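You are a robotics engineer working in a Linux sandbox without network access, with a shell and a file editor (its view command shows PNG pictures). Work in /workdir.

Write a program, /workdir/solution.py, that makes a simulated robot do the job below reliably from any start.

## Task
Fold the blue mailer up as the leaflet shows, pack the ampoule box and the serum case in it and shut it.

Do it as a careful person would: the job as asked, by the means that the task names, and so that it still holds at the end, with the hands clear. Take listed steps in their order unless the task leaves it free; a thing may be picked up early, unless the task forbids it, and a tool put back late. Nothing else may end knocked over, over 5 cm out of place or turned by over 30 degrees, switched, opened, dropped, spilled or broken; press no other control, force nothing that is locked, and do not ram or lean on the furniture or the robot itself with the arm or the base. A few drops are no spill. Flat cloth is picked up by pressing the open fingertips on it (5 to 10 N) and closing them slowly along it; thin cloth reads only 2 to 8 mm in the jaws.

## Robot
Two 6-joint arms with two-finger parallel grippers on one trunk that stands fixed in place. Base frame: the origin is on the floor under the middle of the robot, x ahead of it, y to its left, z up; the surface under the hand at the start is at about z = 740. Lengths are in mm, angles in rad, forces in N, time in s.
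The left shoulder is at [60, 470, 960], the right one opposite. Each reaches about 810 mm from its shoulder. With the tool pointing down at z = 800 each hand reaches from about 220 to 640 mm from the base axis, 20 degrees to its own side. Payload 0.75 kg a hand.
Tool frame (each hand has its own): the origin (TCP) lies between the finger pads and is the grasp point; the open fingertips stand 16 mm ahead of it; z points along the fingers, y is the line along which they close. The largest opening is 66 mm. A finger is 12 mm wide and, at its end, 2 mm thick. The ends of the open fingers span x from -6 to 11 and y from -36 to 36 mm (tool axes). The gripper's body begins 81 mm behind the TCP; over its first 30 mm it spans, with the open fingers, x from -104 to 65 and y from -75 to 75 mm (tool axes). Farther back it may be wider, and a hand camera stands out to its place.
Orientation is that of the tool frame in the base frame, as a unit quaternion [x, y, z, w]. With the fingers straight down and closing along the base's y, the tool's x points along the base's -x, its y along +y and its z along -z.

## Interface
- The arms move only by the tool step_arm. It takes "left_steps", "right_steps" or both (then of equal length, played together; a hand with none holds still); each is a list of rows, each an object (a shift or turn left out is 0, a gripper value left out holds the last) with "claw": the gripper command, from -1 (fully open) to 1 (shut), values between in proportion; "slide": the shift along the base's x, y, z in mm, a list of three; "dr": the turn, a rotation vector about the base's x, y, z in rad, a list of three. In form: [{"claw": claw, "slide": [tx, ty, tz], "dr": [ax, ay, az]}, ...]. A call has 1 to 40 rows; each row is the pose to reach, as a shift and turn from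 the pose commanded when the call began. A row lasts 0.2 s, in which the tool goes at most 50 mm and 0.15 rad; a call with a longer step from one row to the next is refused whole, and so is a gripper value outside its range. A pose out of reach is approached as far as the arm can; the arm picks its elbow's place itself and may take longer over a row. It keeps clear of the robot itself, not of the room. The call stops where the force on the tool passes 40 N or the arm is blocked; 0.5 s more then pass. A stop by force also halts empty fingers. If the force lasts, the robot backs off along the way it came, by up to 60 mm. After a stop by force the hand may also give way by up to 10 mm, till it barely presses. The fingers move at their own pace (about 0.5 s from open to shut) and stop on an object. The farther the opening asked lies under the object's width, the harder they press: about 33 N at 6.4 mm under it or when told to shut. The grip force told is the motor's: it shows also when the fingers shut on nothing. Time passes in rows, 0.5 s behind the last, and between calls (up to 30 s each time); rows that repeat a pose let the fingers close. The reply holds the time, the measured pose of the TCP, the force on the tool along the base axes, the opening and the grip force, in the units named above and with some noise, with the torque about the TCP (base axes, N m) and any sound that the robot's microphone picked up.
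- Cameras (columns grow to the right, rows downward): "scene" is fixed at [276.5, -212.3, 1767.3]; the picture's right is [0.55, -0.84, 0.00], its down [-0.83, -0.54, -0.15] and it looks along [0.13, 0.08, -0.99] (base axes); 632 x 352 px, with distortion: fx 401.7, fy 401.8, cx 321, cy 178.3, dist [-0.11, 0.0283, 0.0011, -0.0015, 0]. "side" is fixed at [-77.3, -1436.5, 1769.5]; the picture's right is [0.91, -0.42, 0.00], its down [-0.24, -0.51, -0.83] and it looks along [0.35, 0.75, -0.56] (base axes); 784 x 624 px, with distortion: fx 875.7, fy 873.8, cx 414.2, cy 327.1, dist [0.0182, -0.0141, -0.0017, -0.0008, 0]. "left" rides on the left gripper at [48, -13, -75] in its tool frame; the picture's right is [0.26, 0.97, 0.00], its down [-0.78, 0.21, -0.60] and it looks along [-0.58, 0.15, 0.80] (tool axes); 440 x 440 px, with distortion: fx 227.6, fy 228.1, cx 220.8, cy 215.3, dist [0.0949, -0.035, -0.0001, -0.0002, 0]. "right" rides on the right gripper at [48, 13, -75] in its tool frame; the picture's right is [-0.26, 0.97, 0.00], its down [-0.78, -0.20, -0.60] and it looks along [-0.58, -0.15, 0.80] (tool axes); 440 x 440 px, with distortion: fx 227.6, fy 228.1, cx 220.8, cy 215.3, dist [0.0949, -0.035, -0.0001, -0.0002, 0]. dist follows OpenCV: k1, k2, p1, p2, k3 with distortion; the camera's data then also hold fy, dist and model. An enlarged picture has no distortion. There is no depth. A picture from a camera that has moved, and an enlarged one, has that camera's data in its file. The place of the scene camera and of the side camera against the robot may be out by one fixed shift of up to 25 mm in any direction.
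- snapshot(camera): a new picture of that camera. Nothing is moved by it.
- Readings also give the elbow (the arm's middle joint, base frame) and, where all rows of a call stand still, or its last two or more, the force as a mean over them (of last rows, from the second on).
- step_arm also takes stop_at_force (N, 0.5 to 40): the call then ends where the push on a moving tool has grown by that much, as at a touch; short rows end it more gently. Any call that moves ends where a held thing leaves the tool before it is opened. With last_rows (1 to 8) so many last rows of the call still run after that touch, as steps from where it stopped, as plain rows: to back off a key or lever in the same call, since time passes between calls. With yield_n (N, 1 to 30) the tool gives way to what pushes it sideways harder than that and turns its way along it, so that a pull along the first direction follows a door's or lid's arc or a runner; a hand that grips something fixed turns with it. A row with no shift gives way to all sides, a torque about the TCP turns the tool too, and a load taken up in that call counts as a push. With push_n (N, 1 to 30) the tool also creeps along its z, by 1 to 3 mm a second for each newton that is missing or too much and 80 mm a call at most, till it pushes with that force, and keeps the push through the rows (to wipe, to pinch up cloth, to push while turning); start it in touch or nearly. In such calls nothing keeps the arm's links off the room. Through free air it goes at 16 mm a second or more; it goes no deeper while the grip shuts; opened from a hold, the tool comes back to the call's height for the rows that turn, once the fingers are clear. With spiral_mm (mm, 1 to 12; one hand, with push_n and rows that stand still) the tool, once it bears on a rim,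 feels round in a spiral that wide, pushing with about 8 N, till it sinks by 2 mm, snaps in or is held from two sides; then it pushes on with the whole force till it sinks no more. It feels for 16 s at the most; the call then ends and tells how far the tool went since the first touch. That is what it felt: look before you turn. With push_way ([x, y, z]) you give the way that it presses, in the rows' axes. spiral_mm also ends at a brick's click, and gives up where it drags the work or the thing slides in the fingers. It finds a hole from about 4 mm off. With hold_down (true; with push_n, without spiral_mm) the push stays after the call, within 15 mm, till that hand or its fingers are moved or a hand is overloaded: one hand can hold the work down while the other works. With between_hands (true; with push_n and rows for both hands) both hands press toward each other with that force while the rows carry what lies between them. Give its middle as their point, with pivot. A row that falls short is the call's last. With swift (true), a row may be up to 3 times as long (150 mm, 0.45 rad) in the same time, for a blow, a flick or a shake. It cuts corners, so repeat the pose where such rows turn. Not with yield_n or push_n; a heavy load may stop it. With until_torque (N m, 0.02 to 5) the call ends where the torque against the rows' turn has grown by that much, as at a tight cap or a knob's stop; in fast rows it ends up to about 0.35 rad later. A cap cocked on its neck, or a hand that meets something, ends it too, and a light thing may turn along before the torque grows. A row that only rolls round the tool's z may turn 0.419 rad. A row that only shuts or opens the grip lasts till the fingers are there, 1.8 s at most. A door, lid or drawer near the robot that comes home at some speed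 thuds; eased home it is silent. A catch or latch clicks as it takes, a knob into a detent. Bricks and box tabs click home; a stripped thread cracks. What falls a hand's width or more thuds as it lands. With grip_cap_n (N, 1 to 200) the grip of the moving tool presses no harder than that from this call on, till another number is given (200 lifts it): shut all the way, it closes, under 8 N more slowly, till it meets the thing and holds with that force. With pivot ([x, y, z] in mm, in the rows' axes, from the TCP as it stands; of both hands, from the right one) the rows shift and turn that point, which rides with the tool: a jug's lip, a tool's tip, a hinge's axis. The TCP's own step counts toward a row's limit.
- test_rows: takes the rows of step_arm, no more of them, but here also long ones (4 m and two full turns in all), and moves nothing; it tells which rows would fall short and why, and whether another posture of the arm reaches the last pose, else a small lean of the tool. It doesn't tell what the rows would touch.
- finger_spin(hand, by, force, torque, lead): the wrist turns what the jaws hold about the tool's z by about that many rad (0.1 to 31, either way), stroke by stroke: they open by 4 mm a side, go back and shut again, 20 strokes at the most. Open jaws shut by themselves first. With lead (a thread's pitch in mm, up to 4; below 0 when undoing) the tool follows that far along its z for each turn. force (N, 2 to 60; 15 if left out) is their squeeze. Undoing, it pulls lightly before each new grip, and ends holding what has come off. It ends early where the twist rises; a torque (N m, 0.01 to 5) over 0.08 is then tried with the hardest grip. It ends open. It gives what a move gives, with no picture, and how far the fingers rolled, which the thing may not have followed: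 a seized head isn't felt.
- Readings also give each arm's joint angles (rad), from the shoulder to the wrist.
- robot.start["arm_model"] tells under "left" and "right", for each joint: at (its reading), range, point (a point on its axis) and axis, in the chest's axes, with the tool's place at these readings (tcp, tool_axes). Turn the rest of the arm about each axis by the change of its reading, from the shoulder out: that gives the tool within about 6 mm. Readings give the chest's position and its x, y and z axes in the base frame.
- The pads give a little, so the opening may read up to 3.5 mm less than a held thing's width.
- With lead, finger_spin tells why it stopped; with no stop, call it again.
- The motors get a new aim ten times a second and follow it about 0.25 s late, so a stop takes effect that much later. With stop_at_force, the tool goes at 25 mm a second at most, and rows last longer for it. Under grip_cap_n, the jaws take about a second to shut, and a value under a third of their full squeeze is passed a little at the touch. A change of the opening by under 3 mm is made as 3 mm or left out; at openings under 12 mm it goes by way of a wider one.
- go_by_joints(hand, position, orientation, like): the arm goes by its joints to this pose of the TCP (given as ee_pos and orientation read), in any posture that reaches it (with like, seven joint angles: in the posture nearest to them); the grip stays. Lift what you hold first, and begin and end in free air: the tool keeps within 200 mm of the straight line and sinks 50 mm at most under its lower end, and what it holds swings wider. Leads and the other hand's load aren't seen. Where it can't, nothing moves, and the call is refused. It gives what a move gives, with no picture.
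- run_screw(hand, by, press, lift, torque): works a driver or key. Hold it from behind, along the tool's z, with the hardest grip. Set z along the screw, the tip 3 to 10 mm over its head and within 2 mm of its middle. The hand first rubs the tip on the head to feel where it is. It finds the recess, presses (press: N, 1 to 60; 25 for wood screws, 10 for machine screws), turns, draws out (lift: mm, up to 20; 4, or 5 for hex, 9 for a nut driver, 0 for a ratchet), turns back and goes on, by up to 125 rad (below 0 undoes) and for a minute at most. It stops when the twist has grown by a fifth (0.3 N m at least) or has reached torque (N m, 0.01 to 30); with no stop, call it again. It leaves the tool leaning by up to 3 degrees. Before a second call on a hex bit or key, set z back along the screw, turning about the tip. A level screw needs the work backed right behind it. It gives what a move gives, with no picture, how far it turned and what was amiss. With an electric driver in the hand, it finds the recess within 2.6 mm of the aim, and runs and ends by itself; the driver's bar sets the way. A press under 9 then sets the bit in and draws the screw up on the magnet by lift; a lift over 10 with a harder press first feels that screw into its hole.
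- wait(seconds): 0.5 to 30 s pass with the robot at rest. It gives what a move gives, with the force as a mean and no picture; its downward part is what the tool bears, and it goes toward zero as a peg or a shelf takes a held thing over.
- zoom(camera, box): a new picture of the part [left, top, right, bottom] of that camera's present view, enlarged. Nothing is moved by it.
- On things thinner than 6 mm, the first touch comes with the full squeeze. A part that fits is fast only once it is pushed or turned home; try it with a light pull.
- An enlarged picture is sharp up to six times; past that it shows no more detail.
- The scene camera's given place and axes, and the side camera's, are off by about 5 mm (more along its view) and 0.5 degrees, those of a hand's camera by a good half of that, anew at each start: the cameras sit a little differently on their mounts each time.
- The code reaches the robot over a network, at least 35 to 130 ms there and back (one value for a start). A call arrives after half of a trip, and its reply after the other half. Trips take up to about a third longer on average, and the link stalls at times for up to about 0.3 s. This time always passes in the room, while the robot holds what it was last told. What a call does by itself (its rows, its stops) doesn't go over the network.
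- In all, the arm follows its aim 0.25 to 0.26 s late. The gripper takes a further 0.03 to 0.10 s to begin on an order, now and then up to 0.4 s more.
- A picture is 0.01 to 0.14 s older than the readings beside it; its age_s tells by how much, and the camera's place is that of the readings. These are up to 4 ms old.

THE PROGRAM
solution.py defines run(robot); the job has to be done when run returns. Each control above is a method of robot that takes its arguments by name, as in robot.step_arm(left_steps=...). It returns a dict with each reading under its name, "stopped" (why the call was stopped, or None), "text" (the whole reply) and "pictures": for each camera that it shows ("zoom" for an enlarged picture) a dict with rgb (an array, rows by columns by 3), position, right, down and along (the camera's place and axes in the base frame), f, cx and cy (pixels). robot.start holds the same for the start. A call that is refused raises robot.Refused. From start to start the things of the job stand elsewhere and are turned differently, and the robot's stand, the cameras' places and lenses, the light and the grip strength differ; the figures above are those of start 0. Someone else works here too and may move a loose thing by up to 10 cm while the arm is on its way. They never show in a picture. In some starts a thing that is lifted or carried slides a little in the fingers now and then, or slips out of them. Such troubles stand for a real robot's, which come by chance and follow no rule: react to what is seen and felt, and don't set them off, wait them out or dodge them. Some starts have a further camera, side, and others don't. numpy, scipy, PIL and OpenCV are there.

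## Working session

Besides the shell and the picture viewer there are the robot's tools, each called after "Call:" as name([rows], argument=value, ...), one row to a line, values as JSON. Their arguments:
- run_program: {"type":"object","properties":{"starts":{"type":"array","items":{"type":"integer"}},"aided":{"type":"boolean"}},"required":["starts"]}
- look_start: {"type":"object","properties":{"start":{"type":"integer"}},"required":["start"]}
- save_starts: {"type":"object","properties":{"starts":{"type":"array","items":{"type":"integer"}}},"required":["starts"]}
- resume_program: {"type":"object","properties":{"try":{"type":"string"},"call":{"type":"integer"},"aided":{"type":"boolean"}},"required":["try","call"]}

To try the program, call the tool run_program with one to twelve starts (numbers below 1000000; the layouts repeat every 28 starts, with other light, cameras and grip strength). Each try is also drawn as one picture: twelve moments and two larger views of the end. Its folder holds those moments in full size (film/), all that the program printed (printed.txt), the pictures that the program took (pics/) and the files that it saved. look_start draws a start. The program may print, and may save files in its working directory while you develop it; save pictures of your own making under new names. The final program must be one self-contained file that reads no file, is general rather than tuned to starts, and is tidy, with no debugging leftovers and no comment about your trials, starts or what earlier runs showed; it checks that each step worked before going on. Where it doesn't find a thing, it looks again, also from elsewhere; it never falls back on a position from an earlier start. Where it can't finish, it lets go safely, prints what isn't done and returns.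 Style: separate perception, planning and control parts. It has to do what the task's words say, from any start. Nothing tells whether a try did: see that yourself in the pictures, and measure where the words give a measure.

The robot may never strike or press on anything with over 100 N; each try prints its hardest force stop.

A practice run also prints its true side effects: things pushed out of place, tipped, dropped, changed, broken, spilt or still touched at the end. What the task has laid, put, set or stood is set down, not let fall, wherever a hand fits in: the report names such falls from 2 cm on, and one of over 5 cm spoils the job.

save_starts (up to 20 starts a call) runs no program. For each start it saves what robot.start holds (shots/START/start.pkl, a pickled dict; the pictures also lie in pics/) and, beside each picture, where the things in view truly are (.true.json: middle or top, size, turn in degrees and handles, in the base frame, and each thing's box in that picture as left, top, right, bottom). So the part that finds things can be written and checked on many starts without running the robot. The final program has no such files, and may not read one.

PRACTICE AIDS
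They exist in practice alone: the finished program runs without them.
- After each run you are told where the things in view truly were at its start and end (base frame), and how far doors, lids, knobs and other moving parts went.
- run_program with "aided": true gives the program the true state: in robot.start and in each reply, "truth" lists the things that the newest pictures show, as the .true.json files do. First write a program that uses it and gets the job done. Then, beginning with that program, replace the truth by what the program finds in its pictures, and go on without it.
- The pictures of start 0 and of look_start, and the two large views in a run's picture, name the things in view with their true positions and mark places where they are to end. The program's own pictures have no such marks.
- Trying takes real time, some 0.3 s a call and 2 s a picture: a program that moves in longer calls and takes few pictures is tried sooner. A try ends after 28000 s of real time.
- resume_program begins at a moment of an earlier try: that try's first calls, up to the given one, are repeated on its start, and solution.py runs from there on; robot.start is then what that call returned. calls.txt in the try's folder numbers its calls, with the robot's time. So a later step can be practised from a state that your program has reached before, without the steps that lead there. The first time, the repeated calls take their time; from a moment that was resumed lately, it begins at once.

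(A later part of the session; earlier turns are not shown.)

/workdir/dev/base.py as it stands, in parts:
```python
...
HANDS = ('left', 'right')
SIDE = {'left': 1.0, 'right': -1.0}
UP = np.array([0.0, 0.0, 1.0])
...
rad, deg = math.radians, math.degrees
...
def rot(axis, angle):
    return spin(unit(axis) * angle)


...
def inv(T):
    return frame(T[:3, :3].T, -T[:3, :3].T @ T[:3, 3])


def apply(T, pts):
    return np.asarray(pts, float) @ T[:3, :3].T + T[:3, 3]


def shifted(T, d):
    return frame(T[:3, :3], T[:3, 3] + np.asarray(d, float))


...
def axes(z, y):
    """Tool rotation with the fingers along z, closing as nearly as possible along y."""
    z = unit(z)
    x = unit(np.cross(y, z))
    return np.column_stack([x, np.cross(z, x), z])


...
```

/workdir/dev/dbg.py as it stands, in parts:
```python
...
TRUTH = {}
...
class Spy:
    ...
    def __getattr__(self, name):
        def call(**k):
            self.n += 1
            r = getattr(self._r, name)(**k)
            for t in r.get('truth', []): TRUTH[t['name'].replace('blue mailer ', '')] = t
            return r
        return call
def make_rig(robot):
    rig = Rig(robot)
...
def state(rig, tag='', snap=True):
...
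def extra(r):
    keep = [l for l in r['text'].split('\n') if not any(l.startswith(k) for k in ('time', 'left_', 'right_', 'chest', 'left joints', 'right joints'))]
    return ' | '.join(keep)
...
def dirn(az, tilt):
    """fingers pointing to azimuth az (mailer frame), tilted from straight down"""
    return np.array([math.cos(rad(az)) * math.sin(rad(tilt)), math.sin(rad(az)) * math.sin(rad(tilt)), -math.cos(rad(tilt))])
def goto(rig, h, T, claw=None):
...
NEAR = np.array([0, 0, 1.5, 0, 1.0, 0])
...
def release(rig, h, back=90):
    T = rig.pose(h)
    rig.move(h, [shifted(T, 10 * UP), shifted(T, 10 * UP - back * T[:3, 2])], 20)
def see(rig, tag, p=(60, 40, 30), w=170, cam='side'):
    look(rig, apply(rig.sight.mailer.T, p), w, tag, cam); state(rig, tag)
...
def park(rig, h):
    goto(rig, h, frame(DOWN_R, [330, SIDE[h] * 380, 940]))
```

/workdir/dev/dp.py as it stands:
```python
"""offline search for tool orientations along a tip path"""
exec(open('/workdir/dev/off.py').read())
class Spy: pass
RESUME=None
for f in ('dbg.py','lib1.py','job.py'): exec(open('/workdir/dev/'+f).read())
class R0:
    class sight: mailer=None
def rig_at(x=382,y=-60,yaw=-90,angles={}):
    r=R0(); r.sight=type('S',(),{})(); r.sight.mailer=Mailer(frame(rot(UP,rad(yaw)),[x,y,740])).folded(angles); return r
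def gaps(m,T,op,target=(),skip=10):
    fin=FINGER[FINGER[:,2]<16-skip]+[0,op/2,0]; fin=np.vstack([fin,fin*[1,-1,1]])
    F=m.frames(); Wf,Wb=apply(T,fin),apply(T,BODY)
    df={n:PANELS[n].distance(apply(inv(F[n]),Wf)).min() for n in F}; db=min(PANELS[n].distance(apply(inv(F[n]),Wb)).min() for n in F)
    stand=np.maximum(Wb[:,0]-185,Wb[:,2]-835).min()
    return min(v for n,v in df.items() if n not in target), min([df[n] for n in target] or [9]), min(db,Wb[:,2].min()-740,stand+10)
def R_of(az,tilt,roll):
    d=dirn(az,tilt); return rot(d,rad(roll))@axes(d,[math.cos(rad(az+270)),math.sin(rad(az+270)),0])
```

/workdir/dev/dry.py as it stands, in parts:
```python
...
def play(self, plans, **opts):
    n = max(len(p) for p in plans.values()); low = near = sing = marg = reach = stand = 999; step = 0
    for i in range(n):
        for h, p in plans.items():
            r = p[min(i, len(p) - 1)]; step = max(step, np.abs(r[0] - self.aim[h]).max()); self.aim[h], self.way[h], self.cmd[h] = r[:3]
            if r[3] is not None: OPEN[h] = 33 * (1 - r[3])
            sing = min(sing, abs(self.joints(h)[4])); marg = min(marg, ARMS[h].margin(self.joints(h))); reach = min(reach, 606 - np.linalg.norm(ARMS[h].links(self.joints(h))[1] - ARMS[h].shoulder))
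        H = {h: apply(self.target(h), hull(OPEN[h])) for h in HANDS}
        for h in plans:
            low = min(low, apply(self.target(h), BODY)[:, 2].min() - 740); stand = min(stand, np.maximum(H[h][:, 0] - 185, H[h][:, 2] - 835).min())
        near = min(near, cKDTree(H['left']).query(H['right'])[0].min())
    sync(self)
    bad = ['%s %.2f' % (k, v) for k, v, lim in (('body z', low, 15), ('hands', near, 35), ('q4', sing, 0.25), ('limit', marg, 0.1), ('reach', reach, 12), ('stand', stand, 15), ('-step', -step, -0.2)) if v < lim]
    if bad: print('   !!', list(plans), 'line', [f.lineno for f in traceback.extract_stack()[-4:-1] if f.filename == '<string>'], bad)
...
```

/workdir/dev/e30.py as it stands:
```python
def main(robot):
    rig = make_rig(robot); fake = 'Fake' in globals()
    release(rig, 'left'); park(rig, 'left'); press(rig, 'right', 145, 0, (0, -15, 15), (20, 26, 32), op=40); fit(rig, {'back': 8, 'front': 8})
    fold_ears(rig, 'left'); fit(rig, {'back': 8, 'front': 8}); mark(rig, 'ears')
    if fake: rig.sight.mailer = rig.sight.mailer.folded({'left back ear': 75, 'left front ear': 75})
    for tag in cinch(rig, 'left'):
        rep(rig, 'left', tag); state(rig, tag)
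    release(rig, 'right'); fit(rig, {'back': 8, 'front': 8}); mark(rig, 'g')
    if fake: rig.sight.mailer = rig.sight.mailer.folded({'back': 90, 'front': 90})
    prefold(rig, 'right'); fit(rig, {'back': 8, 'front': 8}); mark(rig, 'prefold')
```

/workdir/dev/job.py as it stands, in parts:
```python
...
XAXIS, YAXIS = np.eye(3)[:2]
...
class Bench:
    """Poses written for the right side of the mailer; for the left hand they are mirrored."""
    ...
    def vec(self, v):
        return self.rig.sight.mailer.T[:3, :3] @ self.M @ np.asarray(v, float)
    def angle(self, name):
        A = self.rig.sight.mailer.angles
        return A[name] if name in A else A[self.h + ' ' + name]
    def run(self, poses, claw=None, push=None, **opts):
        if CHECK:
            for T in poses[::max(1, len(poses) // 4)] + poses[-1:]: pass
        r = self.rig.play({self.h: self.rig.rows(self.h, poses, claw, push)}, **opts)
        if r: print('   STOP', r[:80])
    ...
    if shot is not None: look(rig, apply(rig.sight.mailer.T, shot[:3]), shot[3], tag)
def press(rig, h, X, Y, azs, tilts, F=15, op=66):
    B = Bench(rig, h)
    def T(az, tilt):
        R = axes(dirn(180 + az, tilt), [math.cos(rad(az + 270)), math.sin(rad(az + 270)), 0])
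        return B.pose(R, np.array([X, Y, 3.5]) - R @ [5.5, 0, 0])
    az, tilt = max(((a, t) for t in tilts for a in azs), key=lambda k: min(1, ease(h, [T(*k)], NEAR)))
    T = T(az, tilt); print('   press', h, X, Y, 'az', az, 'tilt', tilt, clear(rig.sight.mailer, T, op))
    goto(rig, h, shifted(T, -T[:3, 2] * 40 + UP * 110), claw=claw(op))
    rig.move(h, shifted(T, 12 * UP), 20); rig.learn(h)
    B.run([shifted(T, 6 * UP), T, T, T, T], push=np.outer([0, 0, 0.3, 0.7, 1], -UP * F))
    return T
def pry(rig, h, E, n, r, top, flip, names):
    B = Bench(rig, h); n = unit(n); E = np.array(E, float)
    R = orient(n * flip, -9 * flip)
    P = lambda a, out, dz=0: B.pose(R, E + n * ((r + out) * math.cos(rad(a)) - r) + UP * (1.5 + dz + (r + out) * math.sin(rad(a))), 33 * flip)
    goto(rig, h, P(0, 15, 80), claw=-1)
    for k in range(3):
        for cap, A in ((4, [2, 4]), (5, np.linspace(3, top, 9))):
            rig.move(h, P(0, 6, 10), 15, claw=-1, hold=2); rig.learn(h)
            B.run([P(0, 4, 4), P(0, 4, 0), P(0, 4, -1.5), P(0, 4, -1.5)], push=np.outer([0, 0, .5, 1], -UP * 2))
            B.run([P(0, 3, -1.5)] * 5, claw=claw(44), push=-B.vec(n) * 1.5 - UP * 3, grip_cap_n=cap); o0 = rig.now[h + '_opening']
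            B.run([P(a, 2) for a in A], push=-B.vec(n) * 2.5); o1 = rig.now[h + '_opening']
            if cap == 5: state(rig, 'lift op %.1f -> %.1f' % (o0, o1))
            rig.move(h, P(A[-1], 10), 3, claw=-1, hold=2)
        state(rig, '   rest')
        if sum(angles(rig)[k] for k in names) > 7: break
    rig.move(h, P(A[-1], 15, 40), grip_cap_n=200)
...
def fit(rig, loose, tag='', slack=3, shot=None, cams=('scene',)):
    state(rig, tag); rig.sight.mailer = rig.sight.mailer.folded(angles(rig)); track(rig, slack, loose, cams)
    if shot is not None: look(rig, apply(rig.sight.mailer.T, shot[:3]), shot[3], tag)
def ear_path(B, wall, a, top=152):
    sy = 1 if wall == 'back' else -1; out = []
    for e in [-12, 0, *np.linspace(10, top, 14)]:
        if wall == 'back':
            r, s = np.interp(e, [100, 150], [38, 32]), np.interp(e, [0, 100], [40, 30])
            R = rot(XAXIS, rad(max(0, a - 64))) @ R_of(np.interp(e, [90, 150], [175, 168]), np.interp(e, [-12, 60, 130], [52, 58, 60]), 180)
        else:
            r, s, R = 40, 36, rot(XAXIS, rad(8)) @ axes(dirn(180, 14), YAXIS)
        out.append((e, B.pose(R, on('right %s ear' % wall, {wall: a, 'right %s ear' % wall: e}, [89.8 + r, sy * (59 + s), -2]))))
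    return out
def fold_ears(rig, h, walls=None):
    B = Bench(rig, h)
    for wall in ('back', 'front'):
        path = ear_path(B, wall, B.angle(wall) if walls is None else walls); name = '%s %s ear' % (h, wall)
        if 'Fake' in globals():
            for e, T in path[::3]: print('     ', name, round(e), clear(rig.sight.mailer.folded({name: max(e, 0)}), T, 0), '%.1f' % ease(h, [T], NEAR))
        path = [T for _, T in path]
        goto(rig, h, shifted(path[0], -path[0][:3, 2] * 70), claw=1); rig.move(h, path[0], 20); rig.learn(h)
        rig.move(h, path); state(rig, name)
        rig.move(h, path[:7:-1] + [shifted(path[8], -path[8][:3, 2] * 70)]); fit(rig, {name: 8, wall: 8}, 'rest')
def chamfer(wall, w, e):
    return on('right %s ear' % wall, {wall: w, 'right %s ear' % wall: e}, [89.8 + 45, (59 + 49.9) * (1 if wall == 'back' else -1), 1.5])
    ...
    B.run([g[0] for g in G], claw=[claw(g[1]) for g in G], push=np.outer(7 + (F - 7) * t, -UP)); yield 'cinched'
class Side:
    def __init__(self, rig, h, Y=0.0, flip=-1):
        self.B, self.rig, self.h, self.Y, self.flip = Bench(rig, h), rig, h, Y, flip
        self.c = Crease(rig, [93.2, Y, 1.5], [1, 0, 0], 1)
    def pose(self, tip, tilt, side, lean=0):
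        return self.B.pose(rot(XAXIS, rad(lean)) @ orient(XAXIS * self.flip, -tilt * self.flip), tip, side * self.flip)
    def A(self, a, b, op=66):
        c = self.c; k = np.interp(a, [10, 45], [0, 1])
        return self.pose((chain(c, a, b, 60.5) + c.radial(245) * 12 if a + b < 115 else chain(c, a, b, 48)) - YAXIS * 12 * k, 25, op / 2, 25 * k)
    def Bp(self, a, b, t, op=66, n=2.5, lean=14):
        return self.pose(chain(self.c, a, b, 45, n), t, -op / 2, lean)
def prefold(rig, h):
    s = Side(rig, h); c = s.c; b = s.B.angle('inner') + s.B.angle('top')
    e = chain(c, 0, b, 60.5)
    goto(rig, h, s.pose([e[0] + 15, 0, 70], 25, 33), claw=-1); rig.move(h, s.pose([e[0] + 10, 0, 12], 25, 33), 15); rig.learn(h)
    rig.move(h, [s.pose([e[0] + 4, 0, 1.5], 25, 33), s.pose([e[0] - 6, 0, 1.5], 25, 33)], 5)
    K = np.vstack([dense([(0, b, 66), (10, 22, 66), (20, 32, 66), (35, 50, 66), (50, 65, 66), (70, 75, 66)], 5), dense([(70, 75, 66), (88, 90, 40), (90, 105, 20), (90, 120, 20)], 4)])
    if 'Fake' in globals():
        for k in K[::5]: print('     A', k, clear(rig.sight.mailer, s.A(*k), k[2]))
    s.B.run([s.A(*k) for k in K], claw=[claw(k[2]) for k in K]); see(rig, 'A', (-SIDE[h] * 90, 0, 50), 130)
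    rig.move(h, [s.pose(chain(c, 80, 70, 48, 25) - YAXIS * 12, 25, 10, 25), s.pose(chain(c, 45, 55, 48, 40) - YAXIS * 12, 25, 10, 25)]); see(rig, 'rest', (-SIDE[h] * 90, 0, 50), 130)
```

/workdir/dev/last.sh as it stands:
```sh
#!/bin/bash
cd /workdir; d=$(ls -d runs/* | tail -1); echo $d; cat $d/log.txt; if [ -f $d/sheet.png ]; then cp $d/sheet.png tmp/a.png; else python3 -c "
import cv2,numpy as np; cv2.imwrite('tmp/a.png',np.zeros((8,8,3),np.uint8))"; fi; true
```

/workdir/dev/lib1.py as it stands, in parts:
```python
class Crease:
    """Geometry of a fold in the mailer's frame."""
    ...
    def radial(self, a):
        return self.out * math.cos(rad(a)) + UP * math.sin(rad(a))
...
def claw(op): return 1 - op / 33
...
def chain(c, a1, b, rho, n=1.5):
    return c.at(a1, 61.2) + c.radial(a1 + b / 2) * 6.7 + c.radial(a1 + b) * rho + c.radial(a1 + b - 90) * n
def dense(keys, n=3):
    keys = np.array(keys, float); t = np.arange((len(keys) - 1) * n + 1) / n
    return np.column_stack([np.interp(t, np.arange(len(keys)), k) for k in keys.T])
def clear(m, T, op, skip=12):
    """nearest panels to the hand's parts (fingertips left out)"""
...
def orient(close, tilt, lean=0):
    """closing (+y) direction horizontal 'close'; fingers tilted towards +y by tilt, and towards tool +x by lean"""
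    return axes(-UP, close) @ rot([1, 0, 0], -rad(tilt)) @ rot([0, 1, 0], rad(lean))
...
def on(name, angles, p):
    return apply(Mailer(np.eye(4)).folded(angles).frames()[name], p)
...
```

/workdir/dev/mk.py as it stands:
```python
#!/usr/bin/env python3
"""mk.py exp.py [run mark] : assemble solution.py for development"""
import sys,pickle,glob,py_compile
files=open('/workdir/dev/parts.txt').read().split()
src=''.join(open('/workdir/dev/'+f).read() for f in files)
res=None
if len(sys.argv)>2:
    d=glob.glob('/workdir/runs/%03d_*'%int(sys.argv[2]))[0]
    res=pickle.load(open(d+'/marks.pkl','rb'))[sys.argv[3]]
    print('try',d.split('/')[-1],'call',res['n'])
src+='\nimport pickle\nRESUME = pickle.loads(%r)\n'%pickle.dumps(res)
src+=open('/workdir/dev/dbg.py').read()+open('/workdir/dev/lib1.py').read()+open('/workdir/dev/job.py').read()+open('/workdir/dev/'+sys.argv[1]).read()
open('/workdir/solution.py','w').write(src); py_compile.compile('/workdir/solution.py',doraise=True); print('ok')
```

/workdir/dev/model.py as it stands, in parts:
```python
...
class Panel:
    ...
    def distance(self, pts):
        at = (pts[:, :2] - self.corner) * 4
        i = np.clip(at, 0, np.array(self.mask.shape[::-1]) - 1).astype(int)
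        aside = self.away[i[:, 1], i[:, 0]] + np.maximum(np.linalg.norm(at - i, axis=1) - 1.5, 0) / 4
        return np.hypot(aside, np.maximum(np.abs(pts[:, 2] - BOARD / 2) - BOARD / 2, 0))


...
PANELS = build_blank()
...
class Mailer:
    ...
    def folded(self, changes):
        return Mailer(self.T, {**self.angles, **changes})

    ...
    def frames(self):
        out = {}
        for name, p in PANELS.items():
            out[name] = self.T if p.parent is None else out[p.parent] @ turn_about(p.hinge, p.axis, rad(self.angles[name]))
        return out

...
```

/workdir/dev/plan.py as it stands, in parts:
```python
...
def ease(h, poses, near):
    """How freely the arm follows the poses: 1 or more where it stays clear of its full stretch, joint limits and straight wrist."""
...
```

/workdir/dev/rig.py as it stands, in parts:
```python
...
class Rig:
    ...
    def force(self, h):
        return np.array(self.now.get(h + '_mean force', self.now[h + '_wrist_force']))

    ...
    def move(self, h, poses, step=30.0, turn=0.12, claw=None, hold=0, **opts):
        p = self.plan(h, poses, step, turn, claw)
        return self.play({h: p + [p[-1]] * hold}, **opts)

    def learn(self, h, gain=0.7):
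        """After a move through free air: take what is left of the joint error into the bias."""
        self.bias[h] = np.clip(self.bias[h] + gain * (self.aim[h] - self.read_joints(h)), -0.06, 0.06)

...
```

```bash
cd /workdir/dev; python3 - <<'E'
s=open('job.py').read()
i=s.index('class Side:')
s=s[:i]+'''class Side:
    def __init__(self, rig, h, flip=1):
        self.B, self.rig, self.h, self.flip = Bench(rig, h), rig, h, flip
        self.c = Crease(rig, [93.2, 0, 1.5], [1, 0, 0], 1)
    def pose(self, tip, tilt, side, lean=0):
        return self.B.pose(rot(XAXIS, rad(lean)) @ orient(XAXIS * self.flip, -tilt * self.flip), tip, side * self.flip)
    def A(self, a, b, tilt, lean, out=0):
        c = self.c
        return self.pose((chain(c, a, b, 60.5) + c.radial(270 - tilt) * 12 if a + b < 115 else chain(c, a, b, 48)) + XAXIS * out, tilt, 33, lean)
    def Bp(self, a, b, t, op=66, n=2.5, lean=14):
        return self.pose(chain(self.c, a, b, 45, n), t, -op / 2, lean)
    def now(self):
        return self.B.angle('outer'), self.B.angle('inner') + self.B.angle('top')
def prefold(rig, h):
    s = Side(rig, h, -1); c = s.c; a, b = s.now(); shot = (-SIDE[h] * 100, 0, 50, 130)
    e = chain(c, 0, b, 60.5)
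    goto(rig, h, s.pose([e[0] + 15, 0, 70], 25, 33), claw=-1); rig.move(h, s.pose([e[0] + 10, 0, 12], 25, 33), 15); rig.learn(h)
    rig.move(h, [s.pose([e[0] + 4, 0, 1.5], 25, 33), s.pose([e[0] - 6, 0, 1.5], 25, 33)], 5)
    K = dense([(0, b, 25, 0), (10, 22, 25, 0), (20, 32, 25, 0), (30, 47, 25, 0)], 5)
    s.B.run([s.A(*k) for k in K]); state(rig, 'A1')
    rig.move(h, [s.A(20, 32, 25, 0), s.A(10, 20, 25, 0, 15), shifted(s.A(10, 20, 25, 0, 20), UP * 60)], 15); fit(rig, {}, 'rest', shot=shot)
    s = Side(rig, h, 1); a, b = (12, 21) if 'Fake' in globals() else s.now()
    goto(rig, h, shifted(s.A(a, b, 12, 0, 14), UP * 60)); rig.move(h, s.A(a, b, 12, 0, 12), 15); rig.learn(h)
    K = dense([(a, b, 12, 0), (22, 36, 12, 2), (35, 50, 12, 8), (50, 65, 12, 14), (70, 75, 12, 14), (88, 90, 12, 14)], 5)
    s.B.run([s.A(*k) for k in K]); see(rig, 'A2', shot[:3], 130)
    s.B.run([s.A(*k) for k in dense([(88, 90, 12, 14), (90, 105, 10, 14), (90, 120, 10, 14)])]); see(rig, 'A3', shot[:3], 130)
    rig.move(h, [s.pose(chain(c, 80, 70, 48, 25), 12, 33, 14), s.pose(chain(c, 60, 60, 60, 25) + UP * 15, 12, 33, 14)]); fit(rig, {'back': 8, 'front': 8}, 'rest', shot=shot)
'''
open('job.py','w').write(s)
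E
sed -i "s/    prefold(rig, 'right'); fit(rig, {'back': 8, 'front': 8});/    prefold(rig, 'right');/" e30.py
python3 mk.py e30.py 40 rears; python3 dry.py | grep -v ' q ' | awk '!s[$0]++' | grep -v ' ear '
```

```text
try 040_start1 call 310
ok
   press right 145 0 az 0 tilt 20 
   !! ['right'] line [1077, 1066, 911] ['hands 25.95']
```

Call:
resume_program(try="040_start1", call=310, aided=true)

```text
start 1: the program ran to its end; ended at 480 s after 45 calls; force stops 1, the hardest at 40 N; side effects: trial box right back ear is still touched; picture: runs/043_start1/film.png
truly, at the start (base frame, mm): blue mailer middle [380.0, -159.0, 741.0], turned -94.0 degrees; ampoule box middle [359.0, 198.0, 749.0], turned 43.0 degrees; blue mailer inside top [384.0, -160.0, 743.0], turned -94.0 degrees; serum case middle [412.0, -496.0, 749.0], turned 93.0 degrees; blue mailer left inner wall middle [392.0, 31.0, 741.0], turned to 0.0 degrees (shut 90.0, open 0.0); blue mailer left wall top middle [390.0, -2.0, 741.0], turned to 0.0 degrees (shut 90.0, open 0.0); blue mailer left outer wall middle [388.0, -36.0, 741.0], turned to -0.0 degrees (shut 90.0, open 0.0); blue mailer left front ear middle [299.0, -38.0, 741.0], turned to -0.0 degrees (shut 90.0, open 0.0); blue mailer right inner wall middle [367.0, -350.0, 741.0], turned to 0.0 degrees (shut 90.0, open 0.0); blue mailer right wall top middle [369.0, -317.0, 741.0], turned to 0.0 degrees (shut 90.0, open 0.0); blue mailer left back ear middle [475.0, -49.0, 741.0], turned to 0.0 degrees (shut 90.0, open 0.0); blue mailer right outer wall middle [372.0, -283.0, 741.0], turned to -0.0 degrees (shut 90.0, open 0.0); blue mailer right back ear middle [460.0, -281.0, 741.0], turned to 0.0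 degrees (shut 90.0, open 0.0); blue mailer right front ear middle [284.0, -269.0, 741.0], turned to -0.0 degrees (shut 90.0, open 0.0); blue mailer front wall middle [291.0, -154.0, 741.0], turned to 0.0 degrees (shut 90.0, open 0.0); blue mailer back wall middle [469.0, -165.0, 741.0], turned to -0.0 degrees (shut 90.0, open 0.0)
truly, at the end (base frame, mm): blue mailer middle [408.0, -96.0, 741.0], turned -96.0 degrees; ampoule box middle [555.0, 246.0, 749.0], turned 45.0 degrees; blue mailer inside top [412.0, -97.0, 743.0], turned -96.0 degrees; serum case middle [412.0, -496.0, 749.0], turned 93.0 degrees; blue mailer right outer wall middle [394.0, -219.0, 742.0], turned to 0.1 degrees (shut 90.0, open 0.0); blue mailer right front ear middle [353.0, -186.0, 778.0], turned to 77.8 degrees (shut 90.0, open 0.0); blue mailer right wall top middle [391.0, -253.0, 742.0], turned to 7.5 degrees (shut 90.0, open 0.0); blue mailer right back ear middle [453.0, -198.0, 780.0], turned to 75.6 degrees (shut 90.0, open 0.0); blue mailer right inner wall middle [387.0, -285.0, 749.0], turned to 5.4 degrees (shut 90.0, open 0.0); blue mailer left front ear middle [353.0, 27.0, 769.0], turned to 1.4 degrees (shut 90.0, open 0.0); blue mailer front wall middle [339.0, -88.0, 770.0], turned to 69.1 degrees (shut 90.0, open 0.0); blue mailer back wall middle [485.0, -105.0, 766.0], turned to 53.7 degrees (shut 90.0, open 0.0); blue mailer right lid wing middle [522.0, -214.0, 841.0], turned to 13.7 degrees (shut 90.0, open 0.0); blue mailer left wall top middle [426.0, 61.0, 742.0], turned to 5.0 degrees (shut 90.0, open 0.0); blue mailer left inner wall middle [430.0, 93.0, 746.0], turned to 3.1 degrees (shut 90.0, open 0.0); blue mailer left outer wall middle [422.0, 27.0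, 741.0], turned to -0.0 degrees (shut 90.0, open 0.0)
truly, parts that move: blue mailer left inner wall turns from 90 (shut) to 0 (open) degrees: 0 at the start, 0 to 3.1 on the way, 3.1 at the end; blue mailer left wall top turns from 90 (shut) to 0 (open) degrees: 0 at the start, -0.2 to 5 on the way, 5 at the end; blue mailer left outer wall turns from 90 (shut) to 0 (open) degrees: -0 at the start, -0.7 to -0 on the way, -0 at the end; blue mailer left front ear turns from 90 (shut) to 0 (open) degrees: -0 at the start, -4.1 to 1.4 on the way, 1.4 at the end; blue mailer right inner wall turns from 90 (shut) to 0 (open) degrees: 0 at the start, 0 to 5.4 on the way, 5.4 at the end; blue mailer right wall top turns from 90 (shut) to 0 (open) degrees: 0 at the start, 0 to 7.5 on the way, 7.5 at the end; blue mailer left back ear turns from 90 (shut) to 0 (open) degrees: 0 at the start, -3.3 to 152.7 on the way, 79.4 at the end; blue mailer right outer wall turns from 90 (shut) to 0 (open) degrees: -0 at the start, -0.2 to 0.2 on the way, 0.1 at the end
EXC of the following exception:

Traceback (most recent call last):
  File "solution.py", line 681, in run
    main(Spy(robot))
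    ~~~~^^^^^^^^^^^^
  File "solution.py", line 1073, in main
    for tag in cinch(rig, 'left'):
               ~~~~~^^^^^^^^^^^^^
RuntimeError: generator raised StopIteration
```

```bash
cd /workdir; dev/last.sh | cut -c1-200 | sed 's/np.float64//g'
```

```text
runs/043_start1
   press right 145 0 az 0 tilt 20 
[] t=445 ([381.0, -58.0, 742.0], -90.0, 0) BW=53 FW=61 RBE=75 RFE=78 RIW=5 RLW=14 RWT=7
   track [381.7 -57.2] yaw -89.6 [462. 434.] {'B': (53, (0.2)), 'F': (61, (0.4))}
[left back ear] t=456 ([381.0, -58.0, 742.0], -90.0, 0) BW=52 LBE=153 LIW=3 LWT=5 RBE=75 RFE=78 RIW=5 RWT=7
[rest] t=459 ([381.0, -58.0, 742.0], -90.0, 0) LBE=80 LIW=3 LWT=5 RBE=75 RFE=78 RIW=5 RLW=14 RWT=7
   track [382.2 -56.5] yaw -89.6 [474. 455.] {'LBE': (80, (1.0)), 'B': (52, (0.2))}
[left front ear] t=474 ([406.0, -70.0, 741.0], -97.0, 0) FW=87 LBE=79 LFE=1 LIW=3 LWT=5 RBE=75 RFE=78 RIW=5 RLW=14 RWT=7
[rest] t=477 ([408.0, -96.0, 742.0], -96.0, 0) BW=54 FW=69 LFE=1 LIW=3 LWT=5 RBE=75 RFE=78 RIW=5 RLW=14 RWT=8
   track [382.8 -56.4] yaw -89.2 [468.   6.] {'LFE': (1, (8.0)), 'F': (69, (8.0))}
[] t=477 ([408.0, -96.0, 742.0], -96.0, 0) BW=54 FW=69 LFE=1 LIW=3 LWT=5 RBE=76 RFE=78 RIW=5 RLW=14 RWT=8
   track [382.9 -56.2] yaw -89.2 [470.   7.] {'B': (53, (7.1)), 'F': (69, (8.0))}
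MARK ears 355
Traceback (most recent call last):
  File "solution.py", line 1030, in cinch
    Pf = chamfer('front', wf, ef); w1 = next(w for w in np.arange(wb, 95) if np.linalg.norm(chamfer('back', w, eb) - Pf) < 71)
                                        ~~~~^^^^^^^^^^^^^^^^^^^^^^^^^^^^^^^^^^^^^^^^^^^^^^^^^^^^^^^^^^^^^^^^^^^^^^^^^^^^^^^^^^
StopIteration

The above exception was the direct cause of the following exception:

Traceback (most recent call last):
  File "solution.py", line 681, in run
    main(Spy(robot))
    ~~~~^^^^^^^^^^^^
  File "solution.py", line 1073, in main
    for tag in cinch(rig, 'left'):
               ~~~~~^^^^^^^^^^^^^
RuntimeError: generator raised StopIteration
```

View /workdir/tmp/a.png

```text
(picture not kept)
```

```bash
cd /workdir/dev; python3 - <<'E'
s=open('dbg.py').read()
s=s.replace("""            for t in r.get('truth', []): TRUTH[t['name'].replace('blue mailer ', '')] = t
            return r""","""            for t in r.get('truth', []): TRUTH[t['name'].replace('blue mailer ', '')] = t
            if r.get('stopped'): print('   STOPPED call', self.n, r['stopped'][:250], r['left_wrist_force'], r['right_wrist_force'])
            if 'sound' in r.get('text', '').lower() or 'click' in r.get('text', '').lower(): print('   SOUND call', self.n, extra(r)[:200])
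            return r""")
open('dbg.py','w').write(s)
s=open('dry.py').read()
s=s.replace("""        near = min(near, cKDTree""","""        if any(f.name == 'goto' for f in traceback.extract_stack()):
            F = self.sight.mailer.frames()
            for h in plans: box = min(box, min(PANELS[k].distance(apply(inv(F[k]), H[h])).min() for k in F))
        near = min(near, cKDTree""").replace("low = near =","box = low = near =").replace("('hands', near, 35),","('hands', near, 35), ('box', box, 12),")
open('dry.py','w').write(s)
E
python3 mk.py e30.py 40 rears; python3 dry.py | grep -v ' q ' | awk '!s[$0]++' | grep -v ' ear '; sed -n 20,45p ../runs/043_start1/calls.txt | tr '\n' ';'; grep -c . ../runs/043_start1/calls.txt; tail -32 ../runs/043_start1/calls.txt | tr '\n' ';'
```

```text
try 040_start1 call 310
ok
   press right 145 0 az 0 tilt 20 
   !! ['right'] line [1079, 1068, 913] ['hands 25.95']
20 31.3 s step_arm;21 31.4 s snapshot;22 40.0 s step_arm;23 44.3 s step_arm;24 44.4 s snapshot;25 48.0 s step_arm;26 48.1 s snapshot;27 52.3 s step_arm;28 52.4 s snapshot;29 56.0 s step_arm;30 56.1 s snapshot;31 59.7 s step_arm;32 59.8 s snapshot;33 63.6 s step_arm;34 63.9 s snapshot;35 68.3 s step_arm;36 68.4 s snapshot;37 73.4 s step_arm;38 73.5 s snapshot;39 81.0 s step_arm;40 86.5 s wait;41 86.6 s snapshot;42 86.7 s snapshot;43 90.7 s step_arm;44 92.1 s step_arm;45 93.9 s step_arm;355
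324 451.9 s step_arm;325 455.7 s step_arm;326 455.8 s snapshot;327 455.9 s snapshot;328 456.0 s snapshot;329 456.1 s snapshot;330 458.9 s step_arm;331 459.0 s snapshot;332 459.1 s snapshot;333 459.2 s snapshot;334 459.3 s snapshot;335 459.4 s zoom;336 468.1 s step_arm;337 469.1 s step_arm;338 470.5 s step_arm;339 473.9 s step_arm;340 474.0 s snapshot;341 474.1 s snapshot;342 474.2 s snapshot;343 474.3 s snapshot;344 477.3 s step_arm;345 477.4 s snapshot;346 477.5 s snapshot;347 477.6 s snapshot;348 477.9 s snapshot;349 478.0 s zoom;350 478.2 s snapshot;351 478.3 s snapshot;352 478.4 s snapshot;353 478.6 s snapshot;354 478.6 s zoom;355 479.9 s wait;
```

View /workdir/runs/043_start1/film.png

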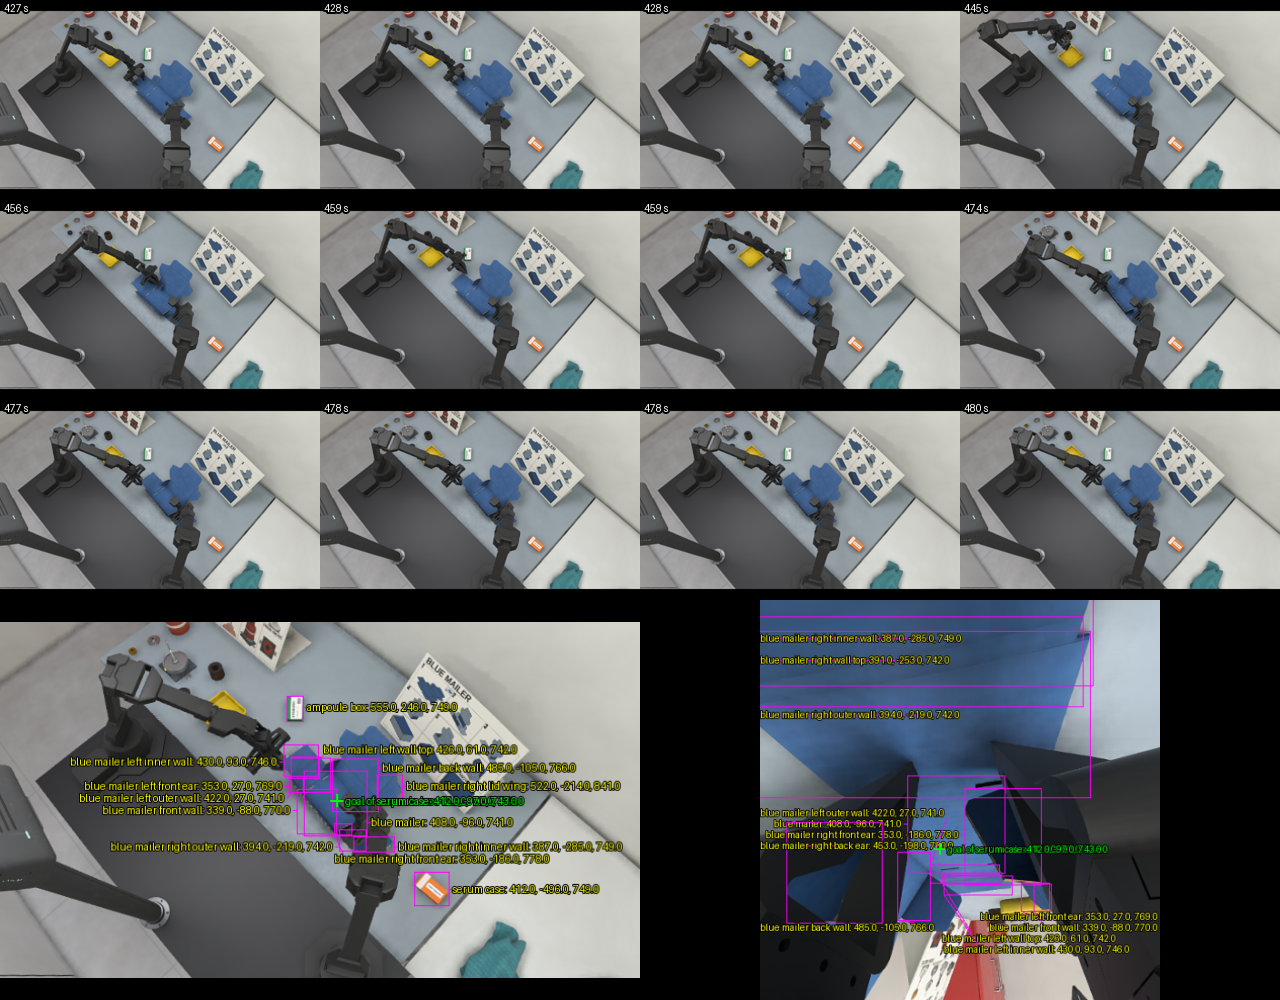

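```bash
cd /workdir/dev; cat > t6.py <<'E'
exec(open('/workdir/dev/dp.py').read())
base={'right top':8,'right inner':5,'back':62,'right back ear':78,'right wing':14}
def test(name,keys):
    print(name)
    for e,r,s,az,tilt,roll in keys:
        R=R_of(az,tilt,roll); sc=[]
        for w in (58,72):
            rig=rig_at(angles={**base,'front':w,'right front ear':max(e,0)})
            tip=on('right front ear',{'front':w,'right front ear':e},[89.8+r,-59-s,-2])
            es=min(ease(h,[Bench(rig,h).pose(R,tip)],NEAR) for h in HANDS)
            sc.append((*gaps(rig.sight.mailer,Bench(rig,'right').pose(R,tip),0,['right front ear'],14),es))
        print('  ',e,az,tilt,roll,np.min(sc,0))
test('A',[(e,r,s,az,t,180) for e,r,s,az,t in ((-18,38,40,178,50),(20,38,38,180,52),(60,38,34,182,55),(100,38,30,185,56),(130,35,30,190,58),(152,32,30,195,58))])
test('B',[(e,r,s,az,t,0) for e,r,s,az,t in ((-18,38,40,178,38),(20,38,38,180,38),(60,38,34,182,36),(100,38,34,185,30),(130,38,34,195,25),(152,38,34,205,20))])
test('C',[(e,r,s,az,t,0) for e,r,s,az,t in ((-22,40,40,180,30),(20,40,38,180,30),(60,40,36,180,30),(100,40,34,180,30),(130,40,34,180,30),(152,38,34,180,30))])
E
python3 t6.py
```

```text
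A
   -18 178 50 180 [34.6  0.  29.   1.2]
   20 180 52 180 [38.5  3.6 29.7  1.6]
   60 182 55 180 [39.   5.8 24.7  1.8]
   100 185 56 180 [32.6 11.4 26.4  1.8]
   130 190 58 180 [20.5  9.4 23.6  2. ]
   152 195 58 180 [11.3  6.5 21.8  2.1]
B
   -18 178 38 0 [35.9  0.  35.6  1. ]
   20 180 38 0 [38.8  3.7 49.7  1.1]
   60 182 36 0 [34.   3.8 52.   1.2]
   100 185 30 0 [31.1  4.1 56.8  1.4]
   130 195 25 0 [25.3  4.  52.8  1.6]
   152 205 20 0 [14.2  2.  57.3  1.8]
C
   -22 180 30 0 [33.2  0.  36.3  0.9]
   20 180 30 0 [37.4  6.1 61.7  1.1]
   60 180 30 0 [34.2  6.4 65.9  1.2]
   100 180 30 0 [31.9  4.9 58.8  1.3]
   130 180 30 0 [20.7  2.5 58.5  1.2]
   152 180 30 0 [ 7.4  0.  55.2  1.1]
```

```bash
cd /workdir/dev; python3 - <<'E'
s=open('job.py').read()
i=s.index('def ear_path'); j=s.index('def chamfer')
s=s[:i]+'''def ear_path(B, wall, a, top=152):
    sy = 1 if wall == 'back' else -1; out = []
    for e in [-25, -10, *np.linspace(5, top, 14)]:
        r, s = np.interp(e, [100, 150], [38, 32]), np.interp(e, [-25, 0, 100], [46, 40, 30])
        R = R_of(np.interp(e, [0, 90, 150], [175, 175, 168] if wall == 'back' else [178, 184, 195]), np.interp(e, [-12, 60, 130], [52, 57, 59]), 180)
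        out.append((e, B.pose(R, on('right %s ear' % wall, {wall: a, 'right %s ear' % wall: e}, [89.8 + r, sy * (59 + s), -2]))))
    return out
def fold_ears(rig, h):
    B = Bench(rig, h)
    for wall in ('back', 'front'):
        path = ear_path(B, wall, B.angle(wall)); name = '%s %s ear' % (h, wall)
        if 'Fake' in globals():
            for e, T in path[::3]: print('     ', name, round(e), clear(rig.sight.mailer.folded({name: max(e, 0)}), T, 0), '%.1f' % ease(h, [T], NEAR))
        path = [T for _, T in path]
        goto(rig, h, shifted(path[0], B.vec([50, 0, 25])), claw=1); rig.move(h, path[0], 20); rig.learn(h)
        rig.move(h, path); state(rig, name)
        rig.move(h, path[:7:-1] + [shifted(path[8], -path[8][:3, 2] * 80)]); fit(rig, {name: 8, wall: 8}, 'rest')
'''+s[j:]
open('job.py','w').write(s)
E
python3 mk.py e30.py 40 rears; python3 dry.py | grep -v ' q ' | awk '!s[$0]++' 
```

```text
try 040_start1 call 310
ok
   press right 145 0 az 0 tilt 20 
      left back ear -25 -:LBE 0 1.8
      left back ear 16 +:LBE 0 -:LBE 0 1.8
      left back ear 50 +:LBE 1 -:LBE 0 1.8
      left back ear 84 -:LBE 5 1.8
      left back ear 118  1.6
      left back ear 152  1.5
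      left front ear -25 +:LFE 3 1.6
      left front ear 16 +:LFE 0 -:LFE 1 1.7
      left front ear 50 +:LFE 0 -:LFE 2 1.9
      left front ear 84  1.9
      left front ear 118  2.0
      left front ear 152  2.1
   !! ['right'] line [1076, 1065, 913] ['hands 25.95']
```

Call:
resume_program(try="040_start1", call=310, aided=true)

```text
start 1: the program ran to its end; ended at 472 s after 44 calls; force stops 0; side effects: trial box right side is still touched; picture: runs/044_start1/film.png
truly, at the start (base frame, mm): blue mailer middle [380.0, -159.0, 741.0], turned -94.0 degrees; ampoule box middle [359.0, 198.0, 749.0], turned 43.0 degrees; blue mailer inside top [384.0, -160.0, 743.0], turned -94.0 degrees; serum case middle [412.0, -496.0, 749.0], turned 93.0 degrees; blue mailer left inner wall middle [392.0, 31.0, 741.0], turned to 0.0 degrees (shut 90.0, open 0.0); blue mailer left wall top middle [390.0, -2.0, 741.0], turned to 0.0 degrees (shut 90.0, open 0.0); blue mailer left outer wall middle [388.0, -36.0, 741.0], turned to -0.0 degrees (shut 90.0, open 0.0); blue mailer left front ear middle [299.0, -38.0, 741.0], turned to -0.0 degrees (shut 90.0, open 0.0); blue mailer right inner wall middle [367.0, -350.0, 741.0], turned to 0.0 degrees (shut 90.0, open 0.0); blue mailer right wall top middle [369.0, -317.0, 741.0], turned to 0.0 degrees (shut 90.0, open 0.0); blue mailer left back ear middle [475.0, -49.0, 741.0], turned to 0.0 degrees (shut 90.0, open 0.0); blue mailer right outer wall middle [372.0, -283.0, 741.0], turned to -0.0 degrees (shut 90.0, open 0.0); blue mailer right back ear middle [460.0, -281.0, 741.0], turned to 0.0 degrees (shut 90.0, open 0.0); blue mailer right front ear middle [284.0, -269.0, 741.0], turned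 to -0.0 degrees (shut 90.0, open 0.0); blue mailer front wall middle [291.0, -154.0, 741.0], turned to 0.0 degrees (shut 90.0, open 0.0); blue mailer back wall middle [469.0, -165.0, 741.0], turned to -0.0 degrees (shut 90.0, open 0.0)
truly, at the end (base frame, mm): blue mailer middle [377.0, -60.0, 741.0], turned -89.0 degrees; ampoule box middle [555.0, 246.0, 749.0], turned 45.0 degrees; blue mailer inside top [381.0, -60.0, 743.0], turned -89.0 degrees; serum case middle [412.0, -496.0, 749.0], turned 93.0 degrees; blue mailer right wall top middle [381.0, -218.0, 742.0], turned to 7.3 degrees (shut 90.0, open 0.0); blue mailer right outer wall middle [380.0, -184.0, 741.0], turned to -0.2 degrees (shut 90.0, open 0.0); blue mailer right inner wall middle [382.0, -250.0, 749.0], turned to 5.3 degrees (shut 90.0, open 0.0); blue mailer right back ear middle [428.0, -156.0, 779.0], turned to 74.4 degrees (shut 90.0, open 0.0); blue mailer right front ear middle [326.0, -156.0, 780.0], turned to 77.9 degrees (shut 90.0, open 0.0); blue mailer left inner wall middle [373.0, 131.0, 746.0], turned to 3.0 degrees (shut 90.0, open 0.0); blue mailer left front ear middle [321.0, 36.0, 780.0], turned to 75.3 degrees (shut 90.0, open 0.0); blue mailer left wall top middle [374.0, 98.0, 742.0], turned to 4.8 degrees (shut 90.0, open 0.0); blue mailer left outer wall middle [374.0, 64.0, 742.0], turned to 0.0 degrees (shut 90.0, open 0.0); blue mailer left back ear middle [431.0, 52.0, 775.0], turned to 39.2 degrees (shut 90.0, open 0.0); blue mailer right lid wing middle [485.0, -161.0, 852.0], turned to 13.8 degrees (shut 90.0, open 0.0); blue mailer back wall middle [449.0, -58.0, 769.0], turned to 65.1 degrees (shut 90.0, open 0.0)
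truly, parts that move: blue mailer left inner wall turns from 90 (shut) to 0 (open) degrees: 0 at the start, 0 to 3 on the way, 3 at the end; blue mailer left wall top turns from 90 (shut) to 0 (open) degrees: 0 at the start, -0.2 to 4.8 on the way, 4.8 at the end; blue mailer left outer wall turns from 90 (shut) to 0 (open) degrees: -0 at the start, -4 to -0 on the way, 0 at the end; blue mailer left front ear turns from 90 (shut) to 0 (open) degrees: -0 at the start, -0.9 to 144.4 on the way, 75.3 at the end; blue mailer right inner wall turns from 90 (shut) to 0 (open) degrees: 0 at the start, 0 to 5.3 on the way, 5.3 at the end; blue mailer right wall top turns from 90 (shut) to 0 (open) degrees: 0 at the start, 0 to 7.3 on the way, 7.3 at the end; blue mailer left back ear turns from 90 (shut) to 0 (open) degrees: 0 at the start, -1.4 to 57.9 on the way, 39.2 at the end; blue mailer right outer wall turns from 90 (shut) to 0 (open) degrees: -0 at the start, -0.2 to 5.4 on the way, -0.2 at the end
EXC of the following exception:

Traceback (most recent call last):
  File "solution.py", line 683, in run
    main(Spy(robot))
    ~~~~^^^^^^^^^^^^
  File "solution.py", line 1072, in main
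    for tag in cinch(rig, 'left'):
               ~~~~~^^^^^^^^^^^^^
RuntimeError: generator raised StopIteration
```

```bash
cd /workdir; sed -i 's|cat $d/log.txt|sed "s/np.float64//g" $d/log.txt \| cut -c1-260|' dev/last.sh; dev/last.sh
```

```text
runs/044_start1
   press right 145 0 az 0 tilt 20 
[] t=445 ([380.0, -59.0, 742.0], -90.0, 0) BW=53 FW=61 RBE=75 RFE=78 RIW=5 RLW=14 RWT=7
   track [381.3 -57.8] yaw -89.7 [462. 424.] {'B': (53, (0.2)), 'F': (61, (0.4))}
[left back ear] t=456 ([388.0, -62.0, 750.0], -92.0, 5) BW=65 LBE=58 LIW=3 LOW=-4 LWT=4 RBE=75 RFE=78 RIW=5 ROW=5 RWT=7
[rest] t=459 ([377.0, -60.0, 741.0], -89.0, 0) FW=61 LBE=39 LIW=3 LWT=5 RBE=74 RFE=78 RIW=5 RLW=14 RWT=7
   track [379.8 -57.9] yaw -88.5 [450. 426.] {'LBE': (41, (1.4)), 'B': (64, (0.1))}
[left front ear] t=467 ([377.0, -60.0, 741.0], -89.0, 0) BW=65 FW=57 LBE=39 LFE=144 LIW=3 LWT=5 RBE=74 RFE=78 RIW=5 RWT=7
[rest] t=470 ([377.0, -60.0, 741.0], -89.0, 0) BW=65 LBE=39 LFE=75 LIW=3 LWT=5 RBE=74 RFE=78 RIW=5 RLW=14 RWT=7
   track [378.8 -59. ] yaw -88.7 [449. 403.] {'LFE': (76, (1.0)), 'F': (57, (0.4))}
[] t=470 ([377.0, -60.0, 741.0], -89.0, 0) BW=65 LBE=39 LFE=75 LIW=3 LWT=5 RBE=74 RFE=78 RIW=5 RLW=14 RWT=7
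   track [378.  -58.3] yaw -88.7 [455. 439.] {'B': (64, (0.1)), 'F': (57, (0.4))}
MARK ears 354
Traceback (most recent call last):
  File "solution.py", line 1029, in cinch
    Pf = chamfer('front', wf, ef); w1 = next(w for w in np.arange(wb, 95) if np.linalg.norm(chamfer('back', w, eb) - Pf) < 71)
                                        ~~~~^^^^^^^^^^^^^^^^^^^^^^^^^^^^^^^^^^^^^^^^^^^^^^^^^^^^^^^^^^^^^^^^^^^^^^^^^^^^^^^^^^
StopIteration

The above exception was the direct cause of the following exception:

Traceback (most recent call last):
  File "solution.py", line 683, in run
    main(Spy(robot))
    ~~~~^^^^^^^^^^^^
  File "solution.py", line 1072, in main
    for tag in cinch(rig, 'left'):
               ~~~~~^^^^^^^^^^^^^
RuntimeError: generator raised StopIteration
```

View /workdir/tmp/a.png

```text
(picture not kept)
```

```bash
cd /workdir/dev
python3 - <<'E'
s=open('job.py').read()
s=s.replace("def press(rig, h, X, Y, azs, tilts, F=15, op=66):","def press(rig, h, X, Y, azs, tilts, F=15, op=66, roll=180):")
s=s.replace("""        R = axes(dirn(180 + az, tilt), [math.cos(rad(az + 270)), math.sin(rad(az + 270)), 0])
        return B.pose(R, np.array([X, Y, 3.5]) - R @ [5.5, 0, 0])""","""        R = R_of(180 + az, tilt, roll)
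        return B.pose(R, np.array([X, Y, 3.5]) - R @ [5.5 * np.sign(-R[2, 0]), 0, 0])""")
open('job.py','w').write(s)
s=open('e30.py').read()
s=s.replace("press(rig, 'right', 145, 0, (0, -15, 15), (20, 26, 32), op=40)","press(rig, 'right', 42, 0, (0,), (10,), op=50, roll=0)")
open('e30.py','w').write(s)
E
python3 mk.py e30.py 40 rears; python3 dry.py | grep -v ' q ' | awk '!s[$0]++' | grep -v ' ear '
```

```text
try 040_start1 call 310
ok
   press right 42 0 az 0 tilt 10 
   !! ['right'] line [1076, 1056, 743] ['box 0.00']
   !! ['right'] line [1076, 1065, 913] ['hands 25.95']
```

```bash
cd /workdir/dev; python3 - <<'E'
s=open('job.py').read()
s=s.replace("def pry(","""def pin_base(rig, h, X=30, op=44, F=15):
    B = Bench(rig, h); R = rot(XAXIS, rad(10)) @ orient(XAXIS, 0); T = B.pose(R, np.array([X, -5, 3.5]) + R @ [5.5, 0, 0])
    goto(rig, h, shifted(T, UP * 120), claw=claw(op)); rig.move(h, shifted(T, 12 * UP), 20); rig.learn(h)
    B.run([shifted(T, 6 * UP), T, T, T, T], push=np.outer([0, 0, 0.3, 0.7, 1], -UP * F))
    print('   pin', clear(rig.sight.mailer.folded({'back': 90, 'front': 90}), T, op), rig.force(h))
    return T
def pry(""")
open('job.py','w').write(s)
s=open('e30.py').read()
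s=s.replace("press(rig, 'right', 42, 0, (0,), (10,), op=50, roll=0)","park(rig, 'right'); pin_base(rig, 'right')").replace("release(rig, 'right');","release(rig, 'right', 120); park(rig, 'right');")
open('e30.py','w').write(s)
E
python3 mk.py e30.py 40 rears; python3 dry.py | grep -v ' q ' | awk '!s[$0]++' | grep -v ' ear '
```

```text
try 040_start1 call 310
ok
   pin body:L 10 [ 0.6  0.8 -1.1]
   !! ['left'] line [1078, 1039, 590] ['hands 26.43']
   !! ['left'] line [1078, 1040, 913] ['hands 27.42']
   !! ['left'] line [1078, 1041, 913] ['hands 27.82']
   !! ['left'] line [1078, 1042, 913] ['hands 28.94']
   !! ['left'] line [1078, 1045, 913] ['hands 30.84']
   !! ['right'] line [1080, 755, 590] ['hands 33.80']
   !! ['right'] line [1082, 1071, 913] ['hands 25.95']
```

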